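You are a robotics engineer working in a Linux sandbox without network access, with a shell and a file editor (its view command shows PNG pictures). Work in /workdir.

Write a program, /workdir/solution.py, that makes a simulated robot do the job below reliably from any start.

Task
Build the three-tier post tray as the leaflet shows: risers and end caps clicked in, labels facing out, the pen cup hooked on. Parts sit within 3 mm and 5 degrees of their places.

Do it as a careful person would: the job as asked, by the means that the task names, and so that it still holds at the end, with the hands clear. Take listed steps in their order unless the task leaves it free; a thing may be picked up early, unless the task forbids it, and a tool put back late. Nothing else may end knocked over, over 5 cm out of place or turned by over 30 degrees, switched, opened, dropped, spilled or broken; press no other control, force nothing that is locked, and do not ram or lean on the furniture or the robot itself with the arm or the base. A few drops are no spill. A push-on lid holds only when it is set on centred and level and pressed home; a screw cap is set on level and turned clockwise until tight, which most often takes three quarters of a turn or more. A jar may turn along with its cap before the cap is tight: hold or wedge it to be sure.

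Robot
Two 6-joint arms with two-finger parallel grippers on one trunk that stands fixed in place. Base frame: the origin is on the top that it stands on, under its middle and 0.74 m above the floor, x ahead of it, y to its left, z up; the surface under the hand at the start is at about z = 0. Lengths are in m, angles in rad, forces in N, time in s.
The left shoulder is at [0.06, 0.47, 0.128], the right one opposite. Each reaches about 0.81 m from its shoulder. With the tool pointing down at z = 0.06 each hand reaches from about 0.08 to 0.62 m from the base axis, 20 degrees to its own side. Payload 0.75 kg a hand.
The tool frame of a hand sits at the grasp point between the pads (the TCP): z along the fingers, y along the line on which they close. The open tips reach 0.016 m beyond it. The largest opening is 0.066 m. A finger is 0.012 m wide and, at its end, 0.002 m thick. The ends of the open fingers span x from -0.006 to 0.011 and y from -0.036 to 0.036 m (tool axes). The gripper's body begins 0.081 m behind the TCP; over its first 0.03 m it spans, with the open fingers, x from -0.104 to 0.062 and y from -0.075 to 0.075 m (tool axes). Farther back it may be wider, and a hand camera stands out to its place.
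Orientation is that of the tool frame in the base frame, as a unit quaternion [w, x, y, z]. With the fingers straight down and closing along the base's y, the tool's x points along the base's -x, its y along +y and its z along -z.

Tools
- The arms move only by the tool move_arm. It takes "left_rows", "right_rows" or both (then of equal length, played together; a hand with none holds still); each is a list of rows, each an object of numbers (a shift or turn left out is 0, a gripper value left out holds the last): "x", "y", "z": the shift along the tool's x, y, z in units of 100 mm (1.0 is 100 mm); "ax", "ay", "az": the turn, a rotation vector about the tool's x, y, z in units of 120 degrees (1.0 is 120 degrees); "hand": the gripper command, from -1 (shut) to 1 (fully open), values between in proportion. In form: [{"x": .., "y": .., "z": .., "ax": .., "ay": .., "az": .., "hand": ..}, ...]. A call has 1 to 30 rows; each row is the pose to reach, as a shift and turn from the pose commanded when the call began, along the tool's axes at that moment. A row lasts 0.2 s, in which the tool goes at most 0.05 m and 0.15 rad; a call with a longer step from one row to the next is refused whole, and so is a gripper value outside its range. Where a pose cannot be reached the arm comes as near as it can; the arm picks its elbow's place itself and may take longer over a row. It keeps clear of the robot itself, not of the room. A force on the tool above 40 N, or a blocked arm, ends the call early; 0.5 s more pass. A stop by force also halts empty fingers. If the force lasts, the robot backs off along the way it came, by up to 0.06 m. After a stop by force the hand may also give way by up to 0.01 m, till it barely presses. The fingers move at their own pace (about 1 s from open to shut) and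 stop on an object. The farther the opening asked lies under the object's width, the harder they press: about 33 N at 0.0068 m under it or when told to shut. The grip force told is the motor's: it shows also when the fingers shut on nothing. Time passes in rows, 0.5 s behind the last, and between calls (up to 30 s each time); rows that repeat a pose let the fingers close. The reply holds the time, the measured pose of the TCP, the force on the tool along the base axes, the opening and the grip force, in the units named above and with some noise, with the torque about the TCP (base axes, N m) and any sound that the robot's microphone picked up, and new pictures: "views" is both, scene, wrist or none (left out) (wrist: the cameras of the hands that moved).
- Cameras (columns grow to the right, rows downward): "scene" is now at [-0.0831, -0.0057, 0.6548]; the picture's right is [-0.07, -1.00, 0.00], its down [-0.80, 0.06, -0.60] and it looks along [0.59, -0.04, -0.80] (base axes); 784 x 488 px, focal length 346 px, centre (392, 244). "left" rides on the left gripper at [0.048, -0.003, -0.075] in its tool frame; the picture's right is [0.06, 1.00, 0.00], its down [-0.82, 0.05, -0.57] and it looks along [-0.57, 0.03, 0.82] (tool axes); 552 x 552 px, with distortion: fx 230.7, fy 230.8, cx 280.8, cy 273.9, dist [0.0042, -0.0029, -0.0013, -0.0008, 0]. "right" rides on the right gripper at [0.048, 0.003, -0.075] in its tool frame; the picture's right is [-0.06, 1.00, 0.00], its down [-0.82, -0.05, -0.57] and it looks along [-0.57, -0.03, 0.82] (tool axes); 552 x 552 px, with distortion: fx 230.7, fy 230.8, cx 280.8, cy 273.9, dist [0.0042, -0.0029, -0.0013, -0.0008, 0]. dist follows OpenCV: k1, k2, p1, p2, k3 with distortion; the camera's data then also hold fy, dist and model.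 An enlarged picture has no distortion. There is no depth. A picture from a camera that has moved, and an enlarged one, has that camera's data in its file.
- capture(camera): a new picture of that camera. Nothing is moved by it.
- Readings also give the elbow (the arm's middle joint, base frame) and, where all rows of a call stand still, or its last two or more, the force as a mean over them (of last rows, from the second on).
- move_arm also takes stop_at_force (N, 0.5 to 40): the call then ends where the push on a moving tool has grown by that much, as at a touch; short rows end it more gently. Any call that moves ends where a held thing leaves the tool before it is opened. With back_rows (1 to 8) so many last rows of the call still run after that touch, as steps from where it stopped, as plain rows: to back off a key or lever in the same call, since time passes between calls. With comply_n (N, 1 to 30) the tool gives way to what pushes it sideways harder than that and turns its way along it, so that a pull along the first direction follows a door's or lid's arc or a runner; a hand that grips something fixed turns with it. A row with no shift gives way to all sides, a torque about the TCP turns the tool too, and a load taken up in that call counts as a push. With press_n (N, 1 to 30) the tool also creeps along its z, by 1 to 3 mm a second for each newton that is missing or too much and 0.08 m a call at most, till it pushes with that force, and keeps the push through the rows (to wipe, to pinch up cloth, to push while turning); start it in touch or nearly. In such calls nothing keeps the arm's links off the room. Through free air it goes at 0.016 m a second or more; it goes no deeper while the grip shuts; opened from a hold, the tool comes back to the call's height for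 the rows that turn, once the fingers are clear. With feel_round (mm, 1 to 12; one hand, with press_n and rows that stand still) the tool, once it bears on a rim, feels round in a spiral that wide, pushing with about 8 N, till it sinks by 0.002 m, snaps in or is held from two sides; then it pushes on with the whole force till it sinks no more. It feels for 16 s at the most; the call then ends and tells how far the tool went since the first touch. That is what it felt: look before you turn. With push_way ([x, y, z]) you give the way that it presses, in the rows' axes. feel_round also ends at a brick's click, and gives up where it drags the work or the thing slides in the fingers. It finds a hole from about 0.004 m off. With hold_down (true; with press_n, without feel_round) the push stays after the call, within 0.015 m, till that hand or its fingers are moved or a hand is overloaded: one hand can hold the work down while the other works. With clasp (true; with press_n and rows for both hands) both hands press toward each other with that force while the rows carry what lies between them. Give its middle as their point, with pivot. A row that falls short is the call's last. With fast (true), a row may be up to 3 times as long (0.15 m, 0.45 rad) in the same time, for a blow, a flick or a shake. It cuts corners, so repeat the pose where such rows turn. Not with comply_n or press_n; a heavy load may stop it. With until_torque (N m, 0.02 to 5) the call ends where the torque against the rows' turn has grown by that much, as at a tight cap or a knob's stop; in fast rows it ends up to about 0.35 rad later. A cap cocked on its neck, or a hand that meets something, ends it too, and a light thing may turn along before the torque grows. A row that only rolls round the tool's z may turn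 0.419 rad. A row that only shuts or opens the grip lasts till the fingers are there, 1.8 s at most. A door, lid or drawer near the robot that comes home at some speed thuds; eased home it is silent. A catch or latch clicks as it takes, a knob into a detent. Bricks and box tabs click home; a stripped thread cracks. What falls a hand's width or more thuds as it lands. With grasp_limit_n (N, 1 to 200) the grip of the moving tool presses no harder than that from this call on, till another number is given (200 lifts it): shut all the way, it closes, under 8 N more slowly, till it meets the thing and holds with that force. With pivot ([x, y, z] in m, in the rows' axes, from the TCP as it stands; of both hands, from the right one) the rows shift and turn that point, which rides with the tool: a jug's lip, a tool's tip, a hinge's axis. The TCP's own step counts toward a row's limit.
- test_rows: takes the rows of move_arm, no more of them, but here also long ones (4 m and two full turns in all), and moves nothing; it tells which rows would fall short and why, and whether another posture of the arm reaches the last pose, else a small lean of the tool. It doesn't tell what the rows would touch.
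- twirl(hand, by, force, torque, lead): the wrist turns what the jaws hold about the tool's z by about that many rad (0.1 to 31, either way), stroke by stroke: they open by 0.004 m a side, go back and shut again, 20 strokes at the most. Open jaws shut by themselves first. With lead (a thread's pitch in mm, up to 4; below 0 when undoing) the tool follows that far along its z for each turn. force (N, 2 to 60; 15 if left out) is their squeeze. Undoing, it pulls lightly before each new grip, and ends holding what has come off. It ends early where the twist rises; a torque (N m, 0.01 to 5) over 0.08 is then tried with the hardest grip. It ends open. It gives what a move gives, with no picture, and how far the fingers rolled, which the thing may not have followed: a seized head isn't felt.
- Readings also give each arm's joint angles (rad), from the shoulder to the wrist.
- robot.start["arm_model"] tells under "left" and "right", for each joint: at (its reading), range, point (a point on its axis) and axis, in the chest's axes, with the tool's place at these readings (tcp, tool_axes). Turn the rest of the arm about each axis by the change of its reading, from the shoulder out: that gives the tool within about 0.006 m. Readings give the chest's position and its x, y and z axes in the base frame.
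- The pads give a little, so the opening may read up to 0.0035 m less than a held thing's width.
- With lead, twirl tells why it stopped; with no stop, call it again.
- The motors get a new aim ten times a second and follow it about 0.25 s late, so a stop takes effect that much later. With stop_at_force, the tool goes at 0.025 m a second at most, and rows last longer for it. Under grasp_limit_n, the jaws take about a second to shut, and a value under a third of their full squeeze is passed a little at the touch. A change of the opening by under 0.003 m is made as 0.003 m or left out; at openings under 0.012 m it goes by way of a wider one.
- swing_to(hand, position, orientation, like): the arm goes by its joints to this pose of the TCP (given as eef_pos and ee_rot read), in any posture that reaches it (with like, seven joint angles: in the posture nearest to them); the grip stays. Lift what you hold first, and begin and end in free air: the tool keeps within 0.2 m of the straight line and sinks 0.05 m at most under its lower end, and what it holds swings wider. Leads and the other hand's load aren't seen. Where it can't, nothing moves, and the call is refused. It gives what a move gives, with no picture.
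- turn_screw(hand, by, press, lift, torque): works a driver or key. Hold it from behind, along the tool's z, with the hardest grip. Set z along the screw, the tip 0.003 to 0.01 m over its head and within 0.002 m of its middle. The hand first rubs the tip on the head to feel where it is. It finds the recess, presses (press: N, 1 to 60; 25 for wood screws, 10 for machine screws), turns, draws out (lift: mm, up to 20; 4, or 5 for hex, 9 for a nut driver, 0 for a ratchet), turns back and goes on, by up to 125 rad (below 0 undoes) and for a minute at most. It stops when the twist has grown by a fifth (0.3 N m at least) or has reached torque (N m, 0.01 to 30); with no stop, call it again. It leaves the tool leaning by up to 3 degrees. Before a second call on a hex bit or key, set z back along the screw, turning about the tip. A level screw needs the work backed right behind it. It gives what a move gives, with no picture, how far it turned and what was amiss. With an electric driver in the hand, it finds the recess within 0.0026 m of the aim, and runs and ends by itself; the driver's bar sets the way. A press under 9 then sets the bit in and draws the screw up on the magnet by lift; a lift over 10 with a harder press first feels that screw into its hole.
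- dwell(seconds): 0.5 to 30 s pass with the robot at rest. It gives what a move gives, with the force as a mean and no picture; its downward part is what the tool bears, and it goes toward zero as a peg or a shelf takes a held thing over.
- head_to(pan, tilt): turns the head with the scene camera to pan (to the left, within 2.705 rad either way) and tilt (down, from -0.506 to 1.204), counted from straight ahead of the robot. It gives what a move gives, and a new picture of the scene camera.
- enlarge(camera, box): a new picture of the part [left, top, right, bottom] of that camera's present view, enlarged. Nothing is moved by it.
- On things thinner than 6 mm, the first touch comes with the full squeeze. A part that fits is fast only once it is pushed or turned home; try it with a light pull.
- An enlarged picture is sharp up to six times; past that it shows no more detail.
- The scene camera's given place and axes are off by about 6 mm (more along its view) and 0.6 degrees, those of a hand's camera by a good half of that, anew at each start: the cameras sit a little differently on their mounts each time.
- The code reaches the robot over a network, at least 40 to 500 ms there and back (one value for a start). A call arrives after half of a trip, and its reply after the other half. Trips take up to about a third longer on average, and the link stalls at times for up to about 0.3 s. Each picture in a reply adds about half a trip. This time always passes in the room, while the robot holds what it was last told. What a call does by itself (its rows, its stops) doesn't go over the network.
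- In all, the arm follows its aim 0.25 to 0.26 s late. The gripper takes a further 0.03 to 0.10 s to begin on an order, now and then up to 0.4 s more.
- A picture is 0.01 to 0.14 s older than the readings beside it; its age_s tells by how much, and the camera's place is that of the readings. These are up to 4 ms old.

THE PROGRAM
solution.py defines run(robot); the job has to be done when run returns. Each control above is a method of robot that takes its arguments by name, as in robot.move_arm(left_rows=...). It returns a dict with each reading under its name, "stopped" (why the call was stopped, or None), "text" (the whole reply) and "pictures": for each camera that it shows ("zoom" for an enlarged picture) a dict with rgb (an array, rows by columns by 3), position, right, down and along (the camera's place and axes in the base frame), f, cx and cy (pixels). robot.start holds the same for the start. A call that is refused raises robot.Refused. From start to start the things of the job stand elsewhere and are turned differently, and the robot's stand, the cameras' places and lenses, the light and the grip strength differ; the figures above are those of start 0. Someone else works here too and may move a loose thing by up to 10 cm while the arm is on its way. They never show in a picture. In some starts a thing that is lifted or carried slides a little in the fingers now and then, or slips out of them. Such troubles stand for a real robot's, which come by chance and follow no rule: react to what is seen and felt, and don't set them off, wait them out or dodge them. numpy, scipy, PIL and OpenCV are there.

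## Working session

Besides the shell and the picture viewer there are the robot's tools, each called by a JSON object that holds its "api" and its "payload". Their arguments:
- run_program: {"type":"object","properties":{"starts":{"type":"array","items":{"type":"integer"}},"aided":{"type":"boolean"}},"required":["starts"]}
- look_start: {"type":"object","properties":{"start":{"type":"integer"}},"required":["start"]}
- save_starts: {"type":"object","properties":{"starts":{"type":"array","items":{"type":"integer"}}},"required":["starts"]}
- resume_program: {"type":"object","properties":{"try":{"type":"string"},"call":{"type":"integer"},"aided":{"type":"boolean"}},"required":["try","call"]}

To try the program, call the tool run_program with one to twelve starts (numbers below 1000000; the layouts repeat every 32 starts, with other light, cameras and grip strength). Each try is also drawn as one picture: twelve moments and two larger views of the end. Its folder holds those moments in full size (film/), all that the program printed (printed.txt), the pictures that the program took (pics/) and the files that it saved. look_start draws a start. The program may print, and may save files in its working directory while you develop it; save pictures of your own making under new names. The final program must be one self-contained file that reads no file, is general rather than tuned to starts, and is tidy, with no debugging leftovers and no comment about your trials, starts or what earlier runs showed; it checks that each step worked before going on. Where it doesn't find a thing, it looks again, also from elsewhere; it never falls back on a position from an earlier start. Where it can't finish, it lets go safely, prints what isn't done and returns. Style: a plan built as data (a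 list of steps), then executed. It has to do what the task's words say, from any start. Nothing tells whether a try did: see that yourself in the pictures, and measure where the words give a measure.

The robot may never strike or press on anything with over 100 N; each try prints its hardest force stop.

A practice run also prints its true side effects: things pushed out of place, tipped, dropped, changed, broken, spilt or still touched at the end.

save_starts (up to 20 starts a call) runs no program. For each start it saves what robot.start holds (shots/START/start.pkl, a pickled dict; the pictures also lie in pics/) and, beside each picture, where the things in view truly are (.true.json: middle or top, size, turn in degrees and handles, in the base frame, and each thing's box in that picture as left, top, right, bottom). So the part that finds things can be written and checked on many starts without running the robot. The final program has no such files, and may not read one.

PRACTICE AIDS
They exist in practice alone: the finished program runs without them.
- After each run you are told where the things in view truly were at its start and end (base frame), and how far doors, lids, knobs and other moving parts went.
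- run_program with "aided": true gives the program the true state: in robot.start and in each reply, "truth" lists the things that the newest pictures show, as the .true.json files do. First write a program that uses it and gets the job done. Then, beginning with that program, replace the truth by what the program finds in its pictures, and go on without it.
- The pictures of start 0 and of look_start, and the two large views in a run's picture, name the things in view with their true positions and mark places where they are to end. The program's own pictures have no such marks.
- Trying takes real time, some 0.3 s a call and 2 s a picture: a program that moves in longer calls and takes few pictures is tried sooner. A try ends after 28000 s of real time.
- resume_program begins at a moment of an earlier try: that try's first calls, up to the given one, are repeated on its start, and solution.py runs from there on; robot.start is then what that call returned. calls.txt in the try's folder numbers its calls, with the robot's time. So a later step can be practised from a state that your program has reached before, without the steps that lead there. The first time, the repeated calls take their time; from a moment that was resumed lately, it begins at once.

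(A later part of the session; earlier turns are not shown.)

View /tmp/m.png

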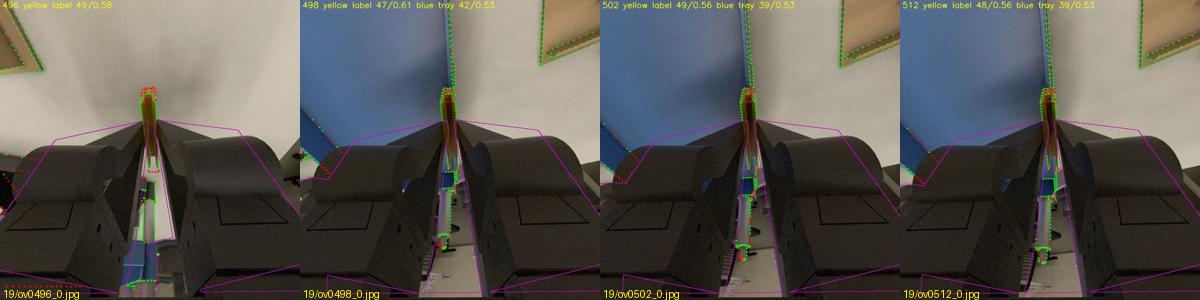

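```bash
cd /workdir && wc -l src/* && cat build.sh && cat src/b_shapes.py src/d_parts.py
```

```text
   105 src/a_geom.py
   153 src/b_shapes.py
   325 src/c_vision.py
   193 src/d_parts.py
   357 src/e_arm.py
   199 src/f_cell.py
   226 src/g_find.py
   165 src/h_grasp.py
   314 src/i_skills.py
   333 src/j_job.py
  2370 total
#!/bin/bash
# usage: build.sh [dev files...]
cd /workdir; cat src/[a-z]_*.py "$@" > solution.py; python3 -c "import ast;ast.parse(open('solution.py').read())"

# ---------------------------------------------------------------- shapes

TABLE_RGB = (190, 190, 180)
BLACK, BLUE, ORANGE = (64, 64, 63), (45, 80, 135), (182, 90, 22)
GREEN, YELLOW, RED = (55, 130, 62), (190, 152, 35), (172, 56, 48)
WOOD, STEEL, GREY, WHITE = (156, 123, 80), (140, 135, 120), (100, 102, 98), (200, 200, 190)
HOLE, SOOT = (12, 12, 12), (40, 40, 38)
RING = np.array([rz(k * 30 * DEG)[:3, 0] for k in range(12)])


def lattice(low, high, gap):
    steps = [np.linspace(a, b, math.ceil((b - a) / gap) + 1) for a, b in zip(low, high)]
    return np.stack(np.meshgrid(*steps), -1).reshape(-1, len(steps))


class Shape:
    """Boxes and upright cones in a part's own frame, given in mm, with their edges."""

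    def __init__(self):
        self.boxes, self.cones = [], []

    def box(self, x, y, z, rgb, side=0.6, trim=0.0):
        """side: brightness of upright faces; trim: how far the upright corners are rounded."""
        self.boxes.append((*np.sort([x, y, z]).ravel() * MM, *rgb, side, trim * MM))
        return self

    def cone(self, x, y, z, radii, rgb, side=0.6):
        self.cones.append((*np.array([x, y, *z, *radii]) * MM, *rgb, side))
        return self

    def done(self):
        boxes = np.array(self.boxes, float).reshape(-1, 11)
        self.cones = np.array(self.cones, float).reshape(-1, 10)
        self.low, self.high = boxes[:, 0:6:2], boxes[:, 1:6:2]
        self.rgb = np.vstack([boxes[:, 6:9], self.cones[:, 6:9]])
        self.side = np.concatenate([boxes[:, 9], self.cones[:, 9]])
        lines = []
        for index, (low, high) in enumerate(zip(self.low, self.high)):
            trim = boxes[index, 10]
            for axis in range(2 if trim else 3):
                others = [k for k in range(3) if k != axis]
                for a in (low[others[0]], high[others[0]]):
                    for b in (low[others[1]], high[others[1]]):
                        ends = np.array([low + trim, high - trim])
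                        ends[:, others] = a, b
                        lines.append((*ends.ravel(), index))
        self.lines = np.array(lines).reshape(-1, 7)
        self.hulls = [lattice(low, high, 9) for low, high in zip(self.low, self.high)]
        dots = [lattice(low, high, 0.012) for low, high in zip(self.low, self.high)]
        for x, y, z0, z1, r0, r1 in self.cones[:, :6]:
            rings = [RING * radius + (x, y, z) for z, radius in np.linspace((z0, r0), (z1, r1), 2 + int((z1 - z0) / 0.012))]
            self.hulls.append(np.vstack([rings[0], rings[-1]]))
            dots += [ring[::2] for ring in rings]
        self.hull, dots = np.vstack(self.hulls), np.vstack(dots)
        self.dots = dots[np.unique(np.rint(dots / 0.006), axis=0, return_index=True)[1]]
        self.least, self.most = self.hull.min(0), self.hull.max(0)
        self.corners, self.middle = lattice(self.least, self.most, 9), (self.least + self.most) / 2
        self.radius = norm(self.most - self.middle)
        return self

    def shade(self, solids, points, normals, ways, up):
        """Colours in light from above. Outer walls mirror the table at a glancing view."""
        side, upright = self.side[solids], 1 - np.clip(normals @ up, -0.3, 1)
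        outer = ((points - self.middle) * normals).sum(1) > 0
        light = 1 - upright * (1 - side)
        sheen = 0.25 * (1 - np.abs((normals * ways).sum(1))) ** 3 * outer * np.minimum(upright, 1)
        return np.sqrt((self.rgb[solids] * light[:, None]) ** 2 + np.outer(sheen, np.square(TABLE_RGB)))

    def distance(self, points):
        """From each point to the nearest solid; below zero inside it."""
        points, cones = points[:, None], self.cones
        outs = [np.maximum(self.low - points, points - self.high),
                np.stack([np.linalg.norm(points[..., :2] - cones[:, :2], axis=2) - cones[:, 4:6].max(1),
                          np.maximum(cones[:, 2] - points[..., 2], points[..., 2] - cones[:, 3])], -1)]
        return np.hstack([np.linalg.norm(np.maximum(out, 0), axis=2) + np.minimum(out.max(2), 0) for out in outs]).min(1)

    def edges(self, eye, gap):
        """Points, tangents and solid numbers on all edges and outlines as seen from eye, gap (rad) apart."""
        lines = [self.lines]
        points, tangents, owners = [], [], []
        for k, (x, y, z0, z1, r0, r1) in enumerate(self.cones[:, :6]):
            index = len(self.low) + k
            away = math.hypot(eye[0] - x, eye[1] - y)
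            ratio = (r0 + (r1 - r0) * (eye[2] - z0) / (z1 - z0)) / max(away, 1e-6)
            if abs(ratio) < 1 and z1 - z0 > MM:
                for sign in (-1, 1):
                    angle = math.atan2(eye[1] - y, eye[0] - x) + sign * math.acos(ratio)
                    c, s = math.cos(angle), math.sin(angle)
                    lines.append([[x + r0 * c, y + r0 * s, z0, x + r1 * c, y + r1 * s, z1, index]])
            for z, radius in ((z0, r0), (z1, r1))[int(z1 - z0 < 0.2 * MM):]:
                count = int(np.clip(2 * math.pi * radius / (gap * math.hypot(away, eye[2] - z)), 6, 90))
                angle = np.arange(count) * 2 * math.pi / count
                c, s = np.cos(angle), np.sin(angle)
                points.append(np.stack([x + radius * c, y + radius * s, z + 0 * c], 1))
                tangents.append(np.stack([-s, c, 0 * c], 1))
                owners.append(np.full(count, index))
        lines = np.vstack(lines)
        if len(lines):
            first, second = lines[:, :3] - eye, lines[:, 3:6] - eye
            near, far = np.linalg.norm(first, axis=1), np.linalg.norm(second, axis=1)
            span = np.arccos(np.clip((first * second).sum(1) / (near * far), -1, 1))
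            counts = np.minimum(span / gap + 0.5, 150).astype(int)
            which = np.repeat(np.arange(len(lines)), counts)
            part = (np.arange(len(which)) - np.repeat(np.cumsum(counts) - counts, counts) + 0.5) / counts[which]
            part = part * near[which] / (part * near[which] + (1 - part) * far[which])
            run = (second - first)[which]
            points.append(lines[which, :3] + part[:, None] * run)
            tangents.append(run / np.linalg.norm(run, axis=1)[:, None])
            owners.append(lines[which, 6].astype(int))
        return np.vstack(points), np.vstack(tangents), np.concatenate(owners)

    def cast(self, eye, rays):
        """Depth, solid number and surface normal of the first hit of each ray."""
        rays = np.where(np.abs(rays) < 1e-9, 1e-9, rays)
        count = len(rays)
        rows = np.arange(count)
        depth, owner, normal = np.full(count, np.inf), np.zeros(count, int), np.zeros((count, 3))
        if len(self.low):
            a, b = (self.low - eye) / rays[:, None], (self.high - eye) / rays[:, None]
            enter, leave = np.minimum(a, b), np.maximum(a, b)
            hit = np.maximum(np.maximum(enter[..., 0], enter[..., 1]), enter[..., 2])
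            out = np.minimum(np.minimum(leave[..., 0], leave[..., 1]), leave[..., 2])
            hit[(hit > out) | (hit < 0)] = np.inf
            owner = hit.argmin(1)
            depth = hit[rows, owner]
            axis = enter[rows, owner].argmax(1)
            normal[rows, axis] = -np.sign(rays[rows, axis])
        if len(self.cones):
            x, y, z0, z1, r0, r1 = self.cones[:, :6].T
            dx, dy, dz = rays.T[:, :, None]
            ox, oy, slope = eye[0] - x, eye[1] - y, (r1 - r0) / (z1 - z0)
            radius = r0 + slope * (eye[2] - z0)
            a = dx * dx + dy * dy - (slope * dz) ** 2 + 1e-15
            b = ox * dx + oy * dy - radius * slope * dz
            root = b * b - a * (ox * ox + oy * oy - radius * radius)
            wall = (-b - np.sqrt(np.maximum(root, 0))) / a
            height = eye[2] + wall * dz
            wall[(root < 0) | (height < z0) | (height > z1) | (wall < 0)] = np.inf
            lid = (np.where(dz < 0, z1, z0) - eye[2]) / dz
            lid[((ox + lid * dx) ** 2 + (oy + lid * dy) ** 2 > np.where(dz < 0, r1, r0) ** 2) | (lid < 0)] = np.inf
            best = np.minimum(wall, lid).argmin(1)
            wall, lid = wall[rows, best], lid[rows, best]
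            at = np.nonzero(np.minimum(wall, lid) < depth)[0]
            best, flat = best[at], (lid < wall)[at]
            depth[at], owner[at] = np.minimum(wall, lid)[at], len(self.low) + best
            outward = eye[:2] + depth[at, None] * rays[at, :2] - self.cones[best, :2]
            outward /= np.linalg.norm(outward, axis=1)[:, None] + 1e-12
            faces = np.column_stack([outward, -slope[best]]) / np.hypot(1, slope[best])[:, None]
            faces[flat] = -np.sign(rays[at[flat], 2:]) * UP
            normal[at] = faces
        return depth, owner, normal


# ---------------------------------------------------------------- the parts of the kit

BOSSES = ((122.3, -62.2), (122.3, 62.2), (-122.3, 62.2), (-122.3, -62.2))
TRAY_HEIGHT, RISER_LENGTH, PEG_LENGTH, FOOT_HEIGHT, RACK_HEIGHT = 32, 55, 11.2, 3, 16
RACK_HOLES = [(x, 112.5 - 45 * k) for x in (24, -24) for k in range(6)]
STAND_SLOTS, GUIDES = (-15.5, 15.5), (-37, 37)


def tray_shape(rgb, foot=0, guides=()):
    """Origin under the middle of the floor; the low front wall is at -y."""
    shape = Shape().box((-113, 113), (-80, 80), (0, 3), np.array(rgb) * 0.9, 0.67)
    shape.box((-113, 113), (-80, -77), (3, 21.7), rgb).box((-113, 113), (77, 80), (3, TRAY_HEIGHT), rgb)
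    for side in (-1, 1):
        shape.box((side * 110, side * 113), (-77, 77), (3, TRAY_HEIGHT), rgb)
    for x, y in BOSSES:
        shape.cone(x, y, (-foot, TRAY_HEIGHT), (10, 10), rgb)
        shape.cone(x, y, (TRAY_HEIGHT, TRAY_HEIGHT + 0.02), (4.6, 4.6), np.array(rgb) * 0.3)
    for x in guides:
        for side in (-1, 1):
            shape.box((x + side * 3.5, x + side * 5), (71, 77), (3, TRAY_HEIGHT), rgb)
            shape.box((x + side * 3.5, x + side * 5), (-77, -71), (3, 21.7), rgb)
    return shape.done()


def peg(shape, root, way, rgb):
    neck, tip = root + way * (PEG_LENGTH - 2), root + way * PEG_LENGTH
    shape.cone(0, 0, (root, neck)[::way], (4.2, 4.2), rgb)
    return shape.cone(0, 0, (neck, tip)[::way], (4.2, 2.8)[::way], rgb)


def riser_shape():
    """Origin in the middle, axis along z."""
    half = RISER_LENGTH / 2
    return peg(peg(Shape().cone(0, 0, (-half, half), (8, 8), STEEL), half, 1, STEEL), -half, -1, STEEL).done()


def cap_shape():
    """Origin where the peg leaves the head."""
    shape = Shape().cone(0, 0, (0, 11.9), (10, 10), SOOT, 0.9).cone(0, 0, (11.9, 15.8), (10, 7), SOOT, 0.9)
    return peg(shape, 0, -1, SOOT).done()


def label_shape(rgb):
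    """Origin under the middle of its slot; the text is at -y."""
    shape = Shape().box((-27, 27), (-4, 4), (14, 28), rgb).box((-26.7, 26.7), (-2, 2), (0.3, 14), np.array(rgb) * 0.25)
    return shape.box((-27, 27), (-4, -2), (0, 14), rgb).box((-27, 27), (2, 4), (0, 14), rgb).done()


def divider_shape():
    return Shape().box((-1.5, 1.5), (-76, 76), (0, 44), WHITE, 0.55).done()


def cup_shape():
    """Origin under the middle of its body; the hook is at -x."""
    shape = Shape().box((-19.3, 19.3), (-23.5, 23.5), (1, 2), HOLE).box((-19.3, 19.3), (-23.5, 23.5), (0, 1), GREY)
    for a in (-1, 1):
        shape.box((a * 19.3, a * 21.3), (-23, 23), (0, 70), GREY, trim=0.1)
        shape.box((-19, 19), (a * 23.5, a * 25.5), (0, 70), GREY, trim=0.1)
        for b in (-1, 1):
            shape.cone(a * 19.2, b * 23.4, (0, 69.9), (2.1, 2.1), GREY)
    shape.box((-30.3, -21.3), (-18, 18), (67.4, 70), GREY)
    return shape.box((-30.3, -27.3), (-18, 18), (51.5, 70), GREY).done()


def rack_shape():
    return Shape().box((-40, 40), (-130, 130), (0, RACK_HEIGHT), WOOD).done()


def stand_shape():
    """Origin between the two slots for the dividers."""
    shape = Shape().box((-59.4, 25.6), (-130, 130), (0, 5), WOOD).box((-48.3, -44.9), (-125, 125), (5, 28.5), WOOD)
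    for x in STAND_SLOTS:
        for side in (-1, 1):
            shape.box((x + side * 1.8, x + side * 5.9), (-60, 60), (5, 18.4), WOOD)
    return shape.done()


def plan_shape():
    """The view from above on the leaflet. Origin in the middle of the board's lower edge; the print is at -x."""
    return Shape().box((-0.2, 0), (-142, -48), (13, 81), ORANGE).done()


def board_shape():
    return Shape().box((0.1, 20), (-213, 213), (0, 306), WHITE).done()


@dataclass(eq=False)
class Kind:
    """How a kind of thing lies, is held and is fitted. Lengths in mm.

    rests: its turns at rest on a level top, the usual one first. turns: motions that map it on itself.
    holds: grasp point, axis along which the fingers close, width, and how much worse the hold is;
    from 1 on, a hold serves only to move the part. tilt: the hand's best slant.
    keys: points that have to meet their seat, within slack (x, y). entry: the way from first touch to home.
    slides: the axes (x, y) along which the seat does not centre it. Counted from the first touch: stand_off,
    where the part waits, and way_in, where it is lined up and the points that it then passes.
    push: force (N) through the grip at home. mass (kg), and droop: how far (mm, degrees)
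    that prises it round in the fingers.
    """

    rests: tuple = (rz(0),)
    turns: tuple = (rz(0),)
    holds: tuple = ()
    tilt: float = 0.0
    keys: tuple = ()
    slack: tuple = (0.9, 0.9)
    entry: float = PEG_LENGTH
    slides: tuple = (0, 0)
    stand_off: tuple = (0, 0, 15)
    way_in: tuple = ((0, 0, 3),)
    push: float = 0.0
    mass: float = 0.02
    droop: tuple = (0, 0)

    def approach(self, seat):
        """The way from a seat, posed on the table, to where the part waits before it goes in."""
        return seat[:3, :3] @ (self.entry * UP + self.stand_off) * MM


QUARTER, OVER = math.pi / 2, rx(math.pi)
SPINS = tuple(rz(k * 15 * DEG) for k in range(24))
CLOSING = {"x": rz(QUARTER), "y": rz(0), "z": rx(QUARTER)}
FIXED, LEAFLET = Kind(), Kind(rests=(ry(0.515),))
TRAY = Kind(holds=(((0, 78.5, 22), "y", 3, 0), ((0, -78.5, 22), "y", 3, 0.3), ((-111.5, 0, 22), "x", 3, 0.4),
                   ((111.5, 0, 22), "x", 3, 0.4)),
            keys=tuple((x, y, 0) for x, y in BOSSES), slack=(1.3, 1.3), stand_off=(0, 0, 25), push=5,
            mass=0.13, droop=(0, 1))
BOTTOM_TRAY = replace(TRAY, holds=tuple((*hold[:3], 20 * hold[3]) for hold in TRAY.holds), mass=0.6, droop=(3.5, 7))
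TRAYS = TRAY, BOTTOM_TRAY
RISER = Kind(rests=(rx(QUARTER),), turns=SPINS + tuple(turn @ OVER for turn in SPINS),
             holds=(((0, 0, 16), "y", 16, 0),), tilt=0.5, keys=((0, 0, -RISER_LENGTH / 2 - PEG_LENGTH),), push=17)
CAP = Kind(rests=(rx(QUARTER), OVER), turns=SPINS, holds=(((0, 0, 6), "y", 20, 0), ((0, 0, -8), "y", 7.8, 1.5)),
           tilt=0.5, keys=((0, 0, -PEG_LENGTH),), push=17)
LABEL = Kind(rests=(rz(0), rx(QUARTER), rx(-QUARTER), OVER),
             holds=(*(((x, 0, 21), "y", 8, 0.9 * bool(x)) for x in (0, -19, 19)), ((0, 0, 14), "x", 54, 1),
                    *(((x, 0, 14), "z", 28, 1 + bool(x)) for x in (0, -19, 19))),
             tilt=0.2, keys=((-27, 0, 0), (27, 0, 0)), slack=(1.1, 0.7), entry=14, slides=(1, 0), push=6)
DIVIDER = Kind(rests=(ry(QUARTER),), turns=(rz(0), rz(math.pi)), holds=(((0, 0, 35), "x", 3, 0),),
               keys=((0, -76, 0), (0, 76, 0)), slack=(1.2, 1.2), entry=19, stand_off=(0, 0, 27),
               way_in=((0, -3.5, 14), (0, -3.5, 5), (0, 2.5, 5)), push=5)
CUP = Kind(rests=(rz(0), rx(QUARTER), rx(-QUARTER), ry(QUARTER), ry(-QUARTER + 0.13), OVER),
           holds=(((0, 0, 58), "y", 51, 0), ((20.3, 0, 62), "x", 2, 0.3), ((0, -24.5, 62), "y", 2, 0.4),
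                  ((0, 24.5, 62), "y", 2, 0.4), ((0, 0, 32), "y", 51, 1), ((0, 0, 28), "x", 42.6, 1)),
           keys=((-29, -18, 51.5), (-29, 18, 51.5)), slack=(0.9, 1.1), entry=16, slides=(0, 1),
           stand_off=(20, 0, 12))


class Part(Frame):
    """A thing on the table, with its main colour and the range of brightness in which that shows."""

    def __init__(self, name, kind, shape, rgb, light=(0.45, 1.35)):
        super().__init__(name, np.eye(4), None, shape, kind is RISER)
        self.kind, self.rgb, self.light = kind, rgb, light
        self.lost, self.doubted, self.read, self.clicked, self.fitted = True, False, kind is not LABEL, False, False
        self.backdrop, self.origin, self.searches, self.moves, self.presses = None, None, 0, 0, 0

    def resting(self, turn, middle, level=0.0):
        """Its pose with this turn on a level, its middle over the given point."""
        x, y, _ = middle - apply(turn, self.shape.middle)
        return shift(x, y, level - min(apply(turn, self.shape.hull)[:, 2].min(), 0)) @ turn

    @property
    def bottom(self):
        """The part under this one that stands on the table."""
        return self.parent.bottom if isinstance(self.parent, Part) else self

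    @property
    def middle(self):
        return apply(self.world, self.shape.middle)


def kit():
    """All things of the job by name, in the order in which they are looked for."""
    parts = [Part("blue tray", TRAY, tray_shape(BLUE), BLUE), Part("orange tray", TRAY, tray_shape(ORANGE, 0, GUIDES), ORANGE),
             Part("black tray", BOTTOM_TRAY, tray_shape(BLACK, FOOT_HEIGHT), BLACK, (0.15, 1.35)),
             Part("leaflet", LEAFLET, plan_shape(), ORANGE, (0.4, 1.1)),
             Part("rack", FIXED, rack_shape(), WOOD), Part("stand", FIXED, stand_shape(), WOOD),
             Part("pen cup", CUP, cup_shape(), GREY, (0.3, 1.15))]
    parts += [Part(name + " label", LABEL, label_shape(rgb), rgb)
              for name, rgb in (("green", GREEN), ("yellow", YELLOW), ("red", RED))]
    for number, (x, y) in enumerate(RACK_HOLES):
        if number < 8:
            part = Part(f"riser {number + 1}", RISER, riser_shape(), STEEL, (0.4, 1.5))
        else:
            part = Part(f"end cap {number - 7}", CAP, cap_shape(), SOOT, (0.25, 2.0))
        part.local, part.parent, part.lost = place(x, y, RACK_HEIGHT + RISER_LENGTH / 2 * (number < 8)), parts[4], False
        parts.append(part)
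    for number, x in enumerate(STAND_SLOTS):
        part = Part(f"divider {number + 1}", DIVIDER, divider_shape(), WHITE, (0.4, 1.3))
        part.local, part.parent, part.lost = place(x, 0, 5), parts[5], False
        parts.append(part)
    return {part.name: part for part in parts}
```

```bash
cd /workdir && cat src/i_skills.py
```

```text
# ---------------------------------------------------------------- taking, fitting and pressing parts

def peek(cell, point, offsets):
    """Brings a hand's camera to one of the offsets from a point, looking at it; returns the view from there."""
    turns = np.array([rz(yaw * DEG) @ ry(math.pi - slant) for yaw in range(0, 360, 15) for slant in (-0.3, 0, 0.3, 0.6)])
    best = None
    for arm in (arm for arm in cell.arms if not arm.held):
        tools = np.repeat(turns[None], len(offsets), 0)
        tools[..., :3, 3] = point + np.array(offsets)[:, None] - turns[:, :3, :3] @ arm.lens[:3, 3]
        x, y, z = np.einsum("oi,otij->jot", -np.array(offsets), (tools @ arm.lens)[..., :3, :3])
        aside = np.hypot(x, y + 0.3 * z) / np.maximum(z, 1e-3)
        found = first_free(cell, arm, tools, ease(arm, tools) + np.where(aside < 0.55, 4 * aside ** 2, np.inf), [WIDEST],
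                           need=0.03)
        if found and (not best or found[0] < best[0]):
            best = found[0], arm, tools[found[1]]
    if best:
        cell.travel(best[1], best[1].reach(best[2]), WIDEST)
    return best and cell.capture(best[1])


def settle(arm, goal, keys=((0, 0, 0),), slack=(1.3, 1.3), axes=np.eye(4), tries=6):
    """Corrects the hand until the key points (in its frame) lie within the slack (mm along the axes) of the goal's."""
    for _ in range(tries):
        miss = (apply(arm.hand.world, keys) - apply(goal, keys)) @ axes[:3, :3] / MM
        good = np.linalg.norm(miss[:, :2] / slack, axis=1).max() < 1 and np.abs(miss[:, 2]).max() < 2
        if good and norm(rotvec(inv(goal) @ arm.hand.world)) < 1.2 * DEG:
            break
        arm.move(goal)
        if arm.touching:
            break


def take(cell, part, grasp, wary):
    """Grips the part, lifts it and looks how it lies in the hand. A wary hand gives up on a poor sight of it."""
    arm, kind = grasp.arm, part.kind

    def goal(height):
        return shift(z=height) @ part.world @ grasp.start @ grasp.tool

    def look():
        (due, share), (_, base) = cell.look(arm, part, part.bottom)
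        log("  look", due, share, base, twist(inv(arm.hand.world) @ goal(0)) * U6)
        if due > 8 and max(share, min(2 * share, base)) < (0.22 if wary else 0.08):
            raise Stopped(f"the {part.name} is not where it was")

    def miss():
        return twist(inv(arm.hand.world) @ goal(0)) * (1, 0, 1, 0, 1, 0)

    part.doubted = True
    cell.travel(arm, arm.reach(goal(HOVER[2])), grasp.opening)
    look()
    for height, slack in ((0.018, 2), (0, 1.5)):
        settle(arm, goal(height), slack=(slack, slack), tries=3)
        look()
    if norm(miss()[:3]) > 0.003:
        settle(arm, goal(0), tries=3)
    offset = miss()
    if norm(offset[:3]) > 0.006:
        raise Stopped(f"the hand does not get to the {part.name}")
    arm.grip(0)
    log("  grip", arm.opening, arm.squeeze)
    if not max(grasp.width - 0.004, 0.0007) < arm.opening < grasp.width + 0.003:
        raise Stopped(f"the fingers missed the {part.name}")
    offset[[1, 3]] = np.sign(apply(inv(grasp.tool), part.shape.middle)[1]) * np.multiply(kind.droop, (MM, DEG))
    unsure = np.array([0.8, 0.3, 0.8, 0.5, 1.2, 0.5]) * (3 if kind in TRAYS else 1) * np.repeat([MM, DEG], 3)
    part.origin = part.world, part.parent
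    cell.world.put(part, arm.hand.world @ untwist(offset) @ inv(grasp.tool), arm.hand, unsure + np.abs(offset) / 5,
                   arm.hand.world)
    arm.held, arm.grasp, arm.gripped, arm.taken, arm.releases = part, grasp, arm.opening, arm.hand.world, 0
    arm.move(shift(*HOVER * (1 + kind.mass)) @ arm.hand.world, learn=0)
    (due, share), = observe(cell, arm)
    if wary and due > 15 and share < 0.22:
        raise Misheld(f"the {part.name} does not lie in the hand as it should")


def observe(cell, arm, *others):
    """Checks that the hand still has its part, and looks how it lies there and where the other things are."""
    part, world = arm.held, cell.world
    if not arm.holding:
        raise Stopped(f"the {part.name} has slipped out")
    views = [cell.capture(arm)]
    if part.kind in (*TRAYS, CUP, DIVIDER):
        views.append(cell.close_up(part, *others))
    if part.kind is CAP:
        views.append(cell.enlarge(arm.view, footprint(part), 3))
    before, best = world.saved(), None
    for slide, swing in ((0.3, 0.4), (5, 8)):
        world.restore(before)
        world.loosen(part, np.array([slide * MM, 0, slide * MM, 0, swing * DEG, 0]), arm.hand.world)
        support = cell.fit(views, [part, *others])
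        log("  held", slide, support, twist(part.local @ arm.grasp.tool) * U6)
        if not best or support[0][1] > 1.15 * best[0][0][1] + 0.03:
            best = support, world.saved()
    world.restore(best[1])
    return best[0]


def pinpoint(cell, arm, carrier, seat):
    """Fits the held part and its seat to close views, from the hand and from the head, of where they are to meet."""
    part, world = arm.held, cell.world
    near = (np.array(part.kind.keys)[:, None] + lattice((-18, -18, -8), (18, 18, 45), 99)).reshape(-1, 3) * MM
    views = [cell.enlarge(view, apply(carrier.world @ seat, near), most) for view, most in ((arm.view, 3), (cell.overview, 6))]
    world.loosen(arm.foot, doubt(1, 1, 0, 0))
    world.loosen(carrier.bottom, doubt(0.5, 0, 0, 0))
    world.loosen(part, np.array([0.5 * MM, 0.2 * MM, 0.5 * MM, 0, DEG, 0]), arm.hand.world)
    cell.fit(views, [part, carrier])
    log("  pinpoint", [[e.support(t) for t in (part, carrier)] for e in world.edges], misfit(part, carrier, seat).ravel())


def let_go(cell, arm, where, carrier):
    part, tool = arm.held, inv(arm.held.local)
    arm.grip(arm.grasp.opening)
    arm.held = part.origin = None
    cell.world.put(part, where, carrier, doubt(1.2, 1.5, 1.2, 0.8))
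    arm.move(shift(*HOVER) @ where @ tool)


def misfit(part, carrier, seat):
    """Where the part's key points are from their seats, in mm along the carrier's axes."""
    keys = np.array(part.kind.keys) * MM
    misses = [apply(inv(carrier.world) @ part.world @ turn, keys) - apply(seat, keys) for turn in part.kind.turns]
    return min(misses, key=norm) / MM


class Seeker:
    """Chooses where to aim a part, from where it has failed to go in and how it drifted on its way down."""

    def __init__(self, chance, slack):
        self.slack, self.seats, self.weights = np.array(slack), chance.normal(0, 1, (400, 2)), np.ones(400)
        self.drift, self.aim = np.zeros(2), np.zeros(2)

    def learn(self, above, landed, entered):
        self.drift += 0.6 * (np.clip(landed - above, -2, 2) - self.drift)
        self.aim = -self.drift
        if not entered:
            self.weights[lengths(self.seats - landed / self.slack) < 1.1] *= 0.15
            self.aim += self.seats[(self.weights @ (lengths(self.seats[:, None] - self.seats) < 1)).argmax()] * self.slack


def insert(cell, arm, carrier, seat, wary):
    """Lowers the held part into its seat on the carrier, pushes it home and lets go."""
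    part, grasp = arm.held, arm.grasp
    kind, clicks = part.kind, cell.link.clicks
    tools = carrier.world @ seat @ np.array(kind.turns) @ inv(part.local)
    lift = kind.approach(carrier.world)
    found = first_free(cell, arm, tools, ease(arm, tools, kind, lift), [grasp.opening, grasp.width + 0.004], [part],
                       lift, 1e-5)
    if not found:
        raise Blocked(f"no room for the hand where the {part.name} goes")
    turn, seeker, way_in = kind.turns[found[1][0]], Seeker(cell.chance, kind.slack), np.array(kind.way_in)

    def goal(way):
        """The hand's pose with the part so many mm from its first touch."""
        return carrier.world @ place(*way + np.append(seeker.aim, kind.entry)) @ seat @ turn @ inv(part.local)

    def line_up(way, wider):
        settle(arm, goal(way), apply(part.local, np.array(kind.keys) * MM), np.multiply(kind.slack, wider),
               carrier.world, 3 if wider > 1 else 7)

    def sink(depth, gap=0.002):
        arm.move(goal(np.append(way_in[-1, :2], -depth)), learn=0, gap=gap)

    def look():
        support = observe(cell, arm, carrier)[1]
        log("  seat", misfit(part, carrier, seat).ravel())
        return support

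    def aside():
        return misfit(part, carrier, seat)[:, :2].mean(0)

    def height():
        return misfit(part, carrier, seat)[:, 2].max() - kind.entry

    def entered():
        log("  down", misfit(part, carrier, seat).ravel(), arm.force)
        return cell.link.clicks > clicks or height() < -4.5

    def tip():
        return arm.hand.world[:3, 3] if kind in TRAYS else apply(carrier.world @ seat, np.mean(kind.keys, axis=0) * MM)

    def feel():
        """Lowers the part gently from where it is lined up, and on if it enters; tells where it came down."""
        for way in way_in[1:]:
            arm.move(goal(way), learn=0, gap=0.002)
            if height() > way[2] + 4:
                return aside() - way[:2]
        sink(3)
        landed = aside() * (way_in[-1, :2] == 0)
        if not entered() and arm.force[2] < 7:
            sink(7)
        if not entered():
            arm.push((1, 2, 3), tip())
        if entered():
            sink(kind.entry + 2, 0.004)
        return landed

    def lower(exact):
        line_up(way_in[0] + 4 * UP, 2)
        look()
        if part.shape.radius < 0.06:
            pinpoint(cell, arm, carrier, seat)
        line_up(way_in[0], 1)
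        log("  lined", seeker.aim, misfit(part, carrier, seat).ravel())
        above, landed = aside() - way_in[0, :2], feel()
        look()
        if not entered():
            seeker.learn(above, landed, False)
        elif exact and np.abs(aside() * kind.slides).max() > 1.5:
            seeker.learn(above, aside(), True)
        else:
            return True

    cell.travel(arm, arm.reach(goal(kind.stand_off)))
    due, share = look()
    if wary and due > 25 and share < 0.12:
        carrier.bottom.doubted = True
        raise Stopped(f"the {carrier.name} is not where it was")
    try:
        if not any(lower(attempt < 3) for attempt in range(4)):
            arm.move(goal(kind.stand_off * UP))
            arm.move(goal(kind.stand_off))
            raise Stopped(f"the {part.name} does not go in")
        if kind.push and cell.link.clicks == clicks and carrier.kind in TRAYS:
            arm.push(kind.push * np.array([0.3, 0.6, 0.8, 1]), tip())
            log("  pushed", misfit(part, carrier, seat).ravel(), arm.force)
            arm.relax()
    except Stopped:
        if cell.link.clicks == clicks:
            raise
    let_go(cell, arm, carrier.world @ seat @ turn, carrier)
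    part.clicked, part.doubted = cell.link.clicks > clicks, False
    cell.look(arm, part)
    log("  after", cell.world.support(part), misfit(part, carrier, seat).ravel())


def press(cell, part, force):
    """Presses a riser down by its shoulder, or a cap by its top, with the fingertips until it clicks."""
    opening, upright = 0.0085 * (part.kind is RISER), np.sign(part.world[2, 2])
    point = np.array([0, 0, upright * RISER_LENGTH / 2 * MM if opening else part.shape.most[2]])
    holds = np.array([shift(*point) @ (np.eye(4) if upright > 0 else OVER) @ turn @ ry(math.pi - slant) @
                      shift(-0.0012 - 0.004 * min(slant / 0.15, 1), 0, -0.0167) for slant in np.arange(9) * 0.1 for turn in SPINS])
    tools, best, clicks = shift(z=0.004) @ part.world @ holds, None, cell.link.clicks
    for arm in cell.arms:
        found = first_free(cell, arm, tools, ease(arm, tools, lift=0.02 * UP), [opening], [part], 0.02 * UP)
        if found and (not best or found[0] < best[0]):
            best = found[0], arm, holds[found[1]]
    if not best:
        raise Stopped(f"no hand gets at the {part.name}")
    _, arm, hold = best
    wider = opening + 0.008 * (opening > 0)
    cell.travel(arm, arm.reach(shift(z=0.02) @ part.world @ hold), wider)
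    cell.look(arm, part)
    settle(arm, shift(z=0.014 if opening else 0.005) @ part.world @ hold, [(0, 0, 0.0167)], (1, 1))
    arm.move(shift(z=0.003 if opening else 0) @ part.world @ hold, learn=0, gap=0.004)
    if opening:
        arm.grip(opening)
    joints = arm.reach(part.world @ hold)
    for push in np.arange(6, force + 1, 6):
        arm.push([push], apply(part.world, point), joints)
        log("  press", push, twist(inv(part.world @ hold) @ arm.hand.world) * U6, arm.force, arm.opening)
        if cell.link.clicks > clicks:
            part.clicked = True
            break
    arm.relax(wider)
    arm.move(shift(z=0.025) @ part.world @ hold, wider)


def set_down(cell, arm, where):
    """Lays the held part on the table."""
    part = arm.held
    tools = where @ np.array(part.kind.turns) @ inv(part.local)
    found = first_free(cell, arm, tools, ease(arm, tools, part.kind), [arm.grasp.opening], [part], need=-0.003)
    if not found:
        raise Blocked(f"no room for the hand where the {part.name} is to lie")
    where = where @ part.kind.turns[found[1][0]]

    def goal(height):
        return shift(z=height) @ where @ inv(part.local)

    cell.travel(arm, arm.reach(goal(0.025)))
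    observe(cell, arm)
    settle(arm, goal(0.01), slack=(3, 3), tries=2)
    arm.move(goal(-0.0015), learn=0, gap=0.004)
    if apply(part.world, part.shape.hull)[:, 2].min() > 0.001:
        arm.move(goal(-0.0015), gap=0.004)
    where = shift(*(part.middle - apply(where, part.shape.middle))[:2]) @ where
    let_go(cell, arm, where, None)
    cell.world.loosen(part, doubt(2, 0, 0, 2))
    cell.look(arm, part)
    log("  laid", cell.world.support(part), twist(part.world) * U6)


def put_back(cell, arm):
    """Takes the hand back to where it gripped its part, and lets go there."""
    part = arm.held
    if norm((arm.hand.world - arm.taken)[:2, 3]) > 0.015:
        cell.travel(arm, arm.reach(shift(*HOVER * (1 + arm.load)) @ arm.taken))
    if arm.hand.world[2, 3] > arm.taken[2, 3] + 0.018:
        settle(arm, shift(z=0.018) @ arm.taken, tries=3)
    arm.move(arm.taken, learn=0, gap=0.004)
    part.local = inv(arm.hand.world) @ part.origin[0]
    let_go(cell, arm, *part.origin)


def let_down(cell, arm):
    """Lowers the held part onto whatever is under it, and lets go."""
    part = arm.held
    with suppress(Stopped):
        for _ in range(80):
            if arm.touching or footprint(part)[:, 2].min() < 0:
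                break
            arm.move(shift(z=-0.006) @ arm.hand.world, learn=0)
    let_go(cell, arm, part.world, None)
```

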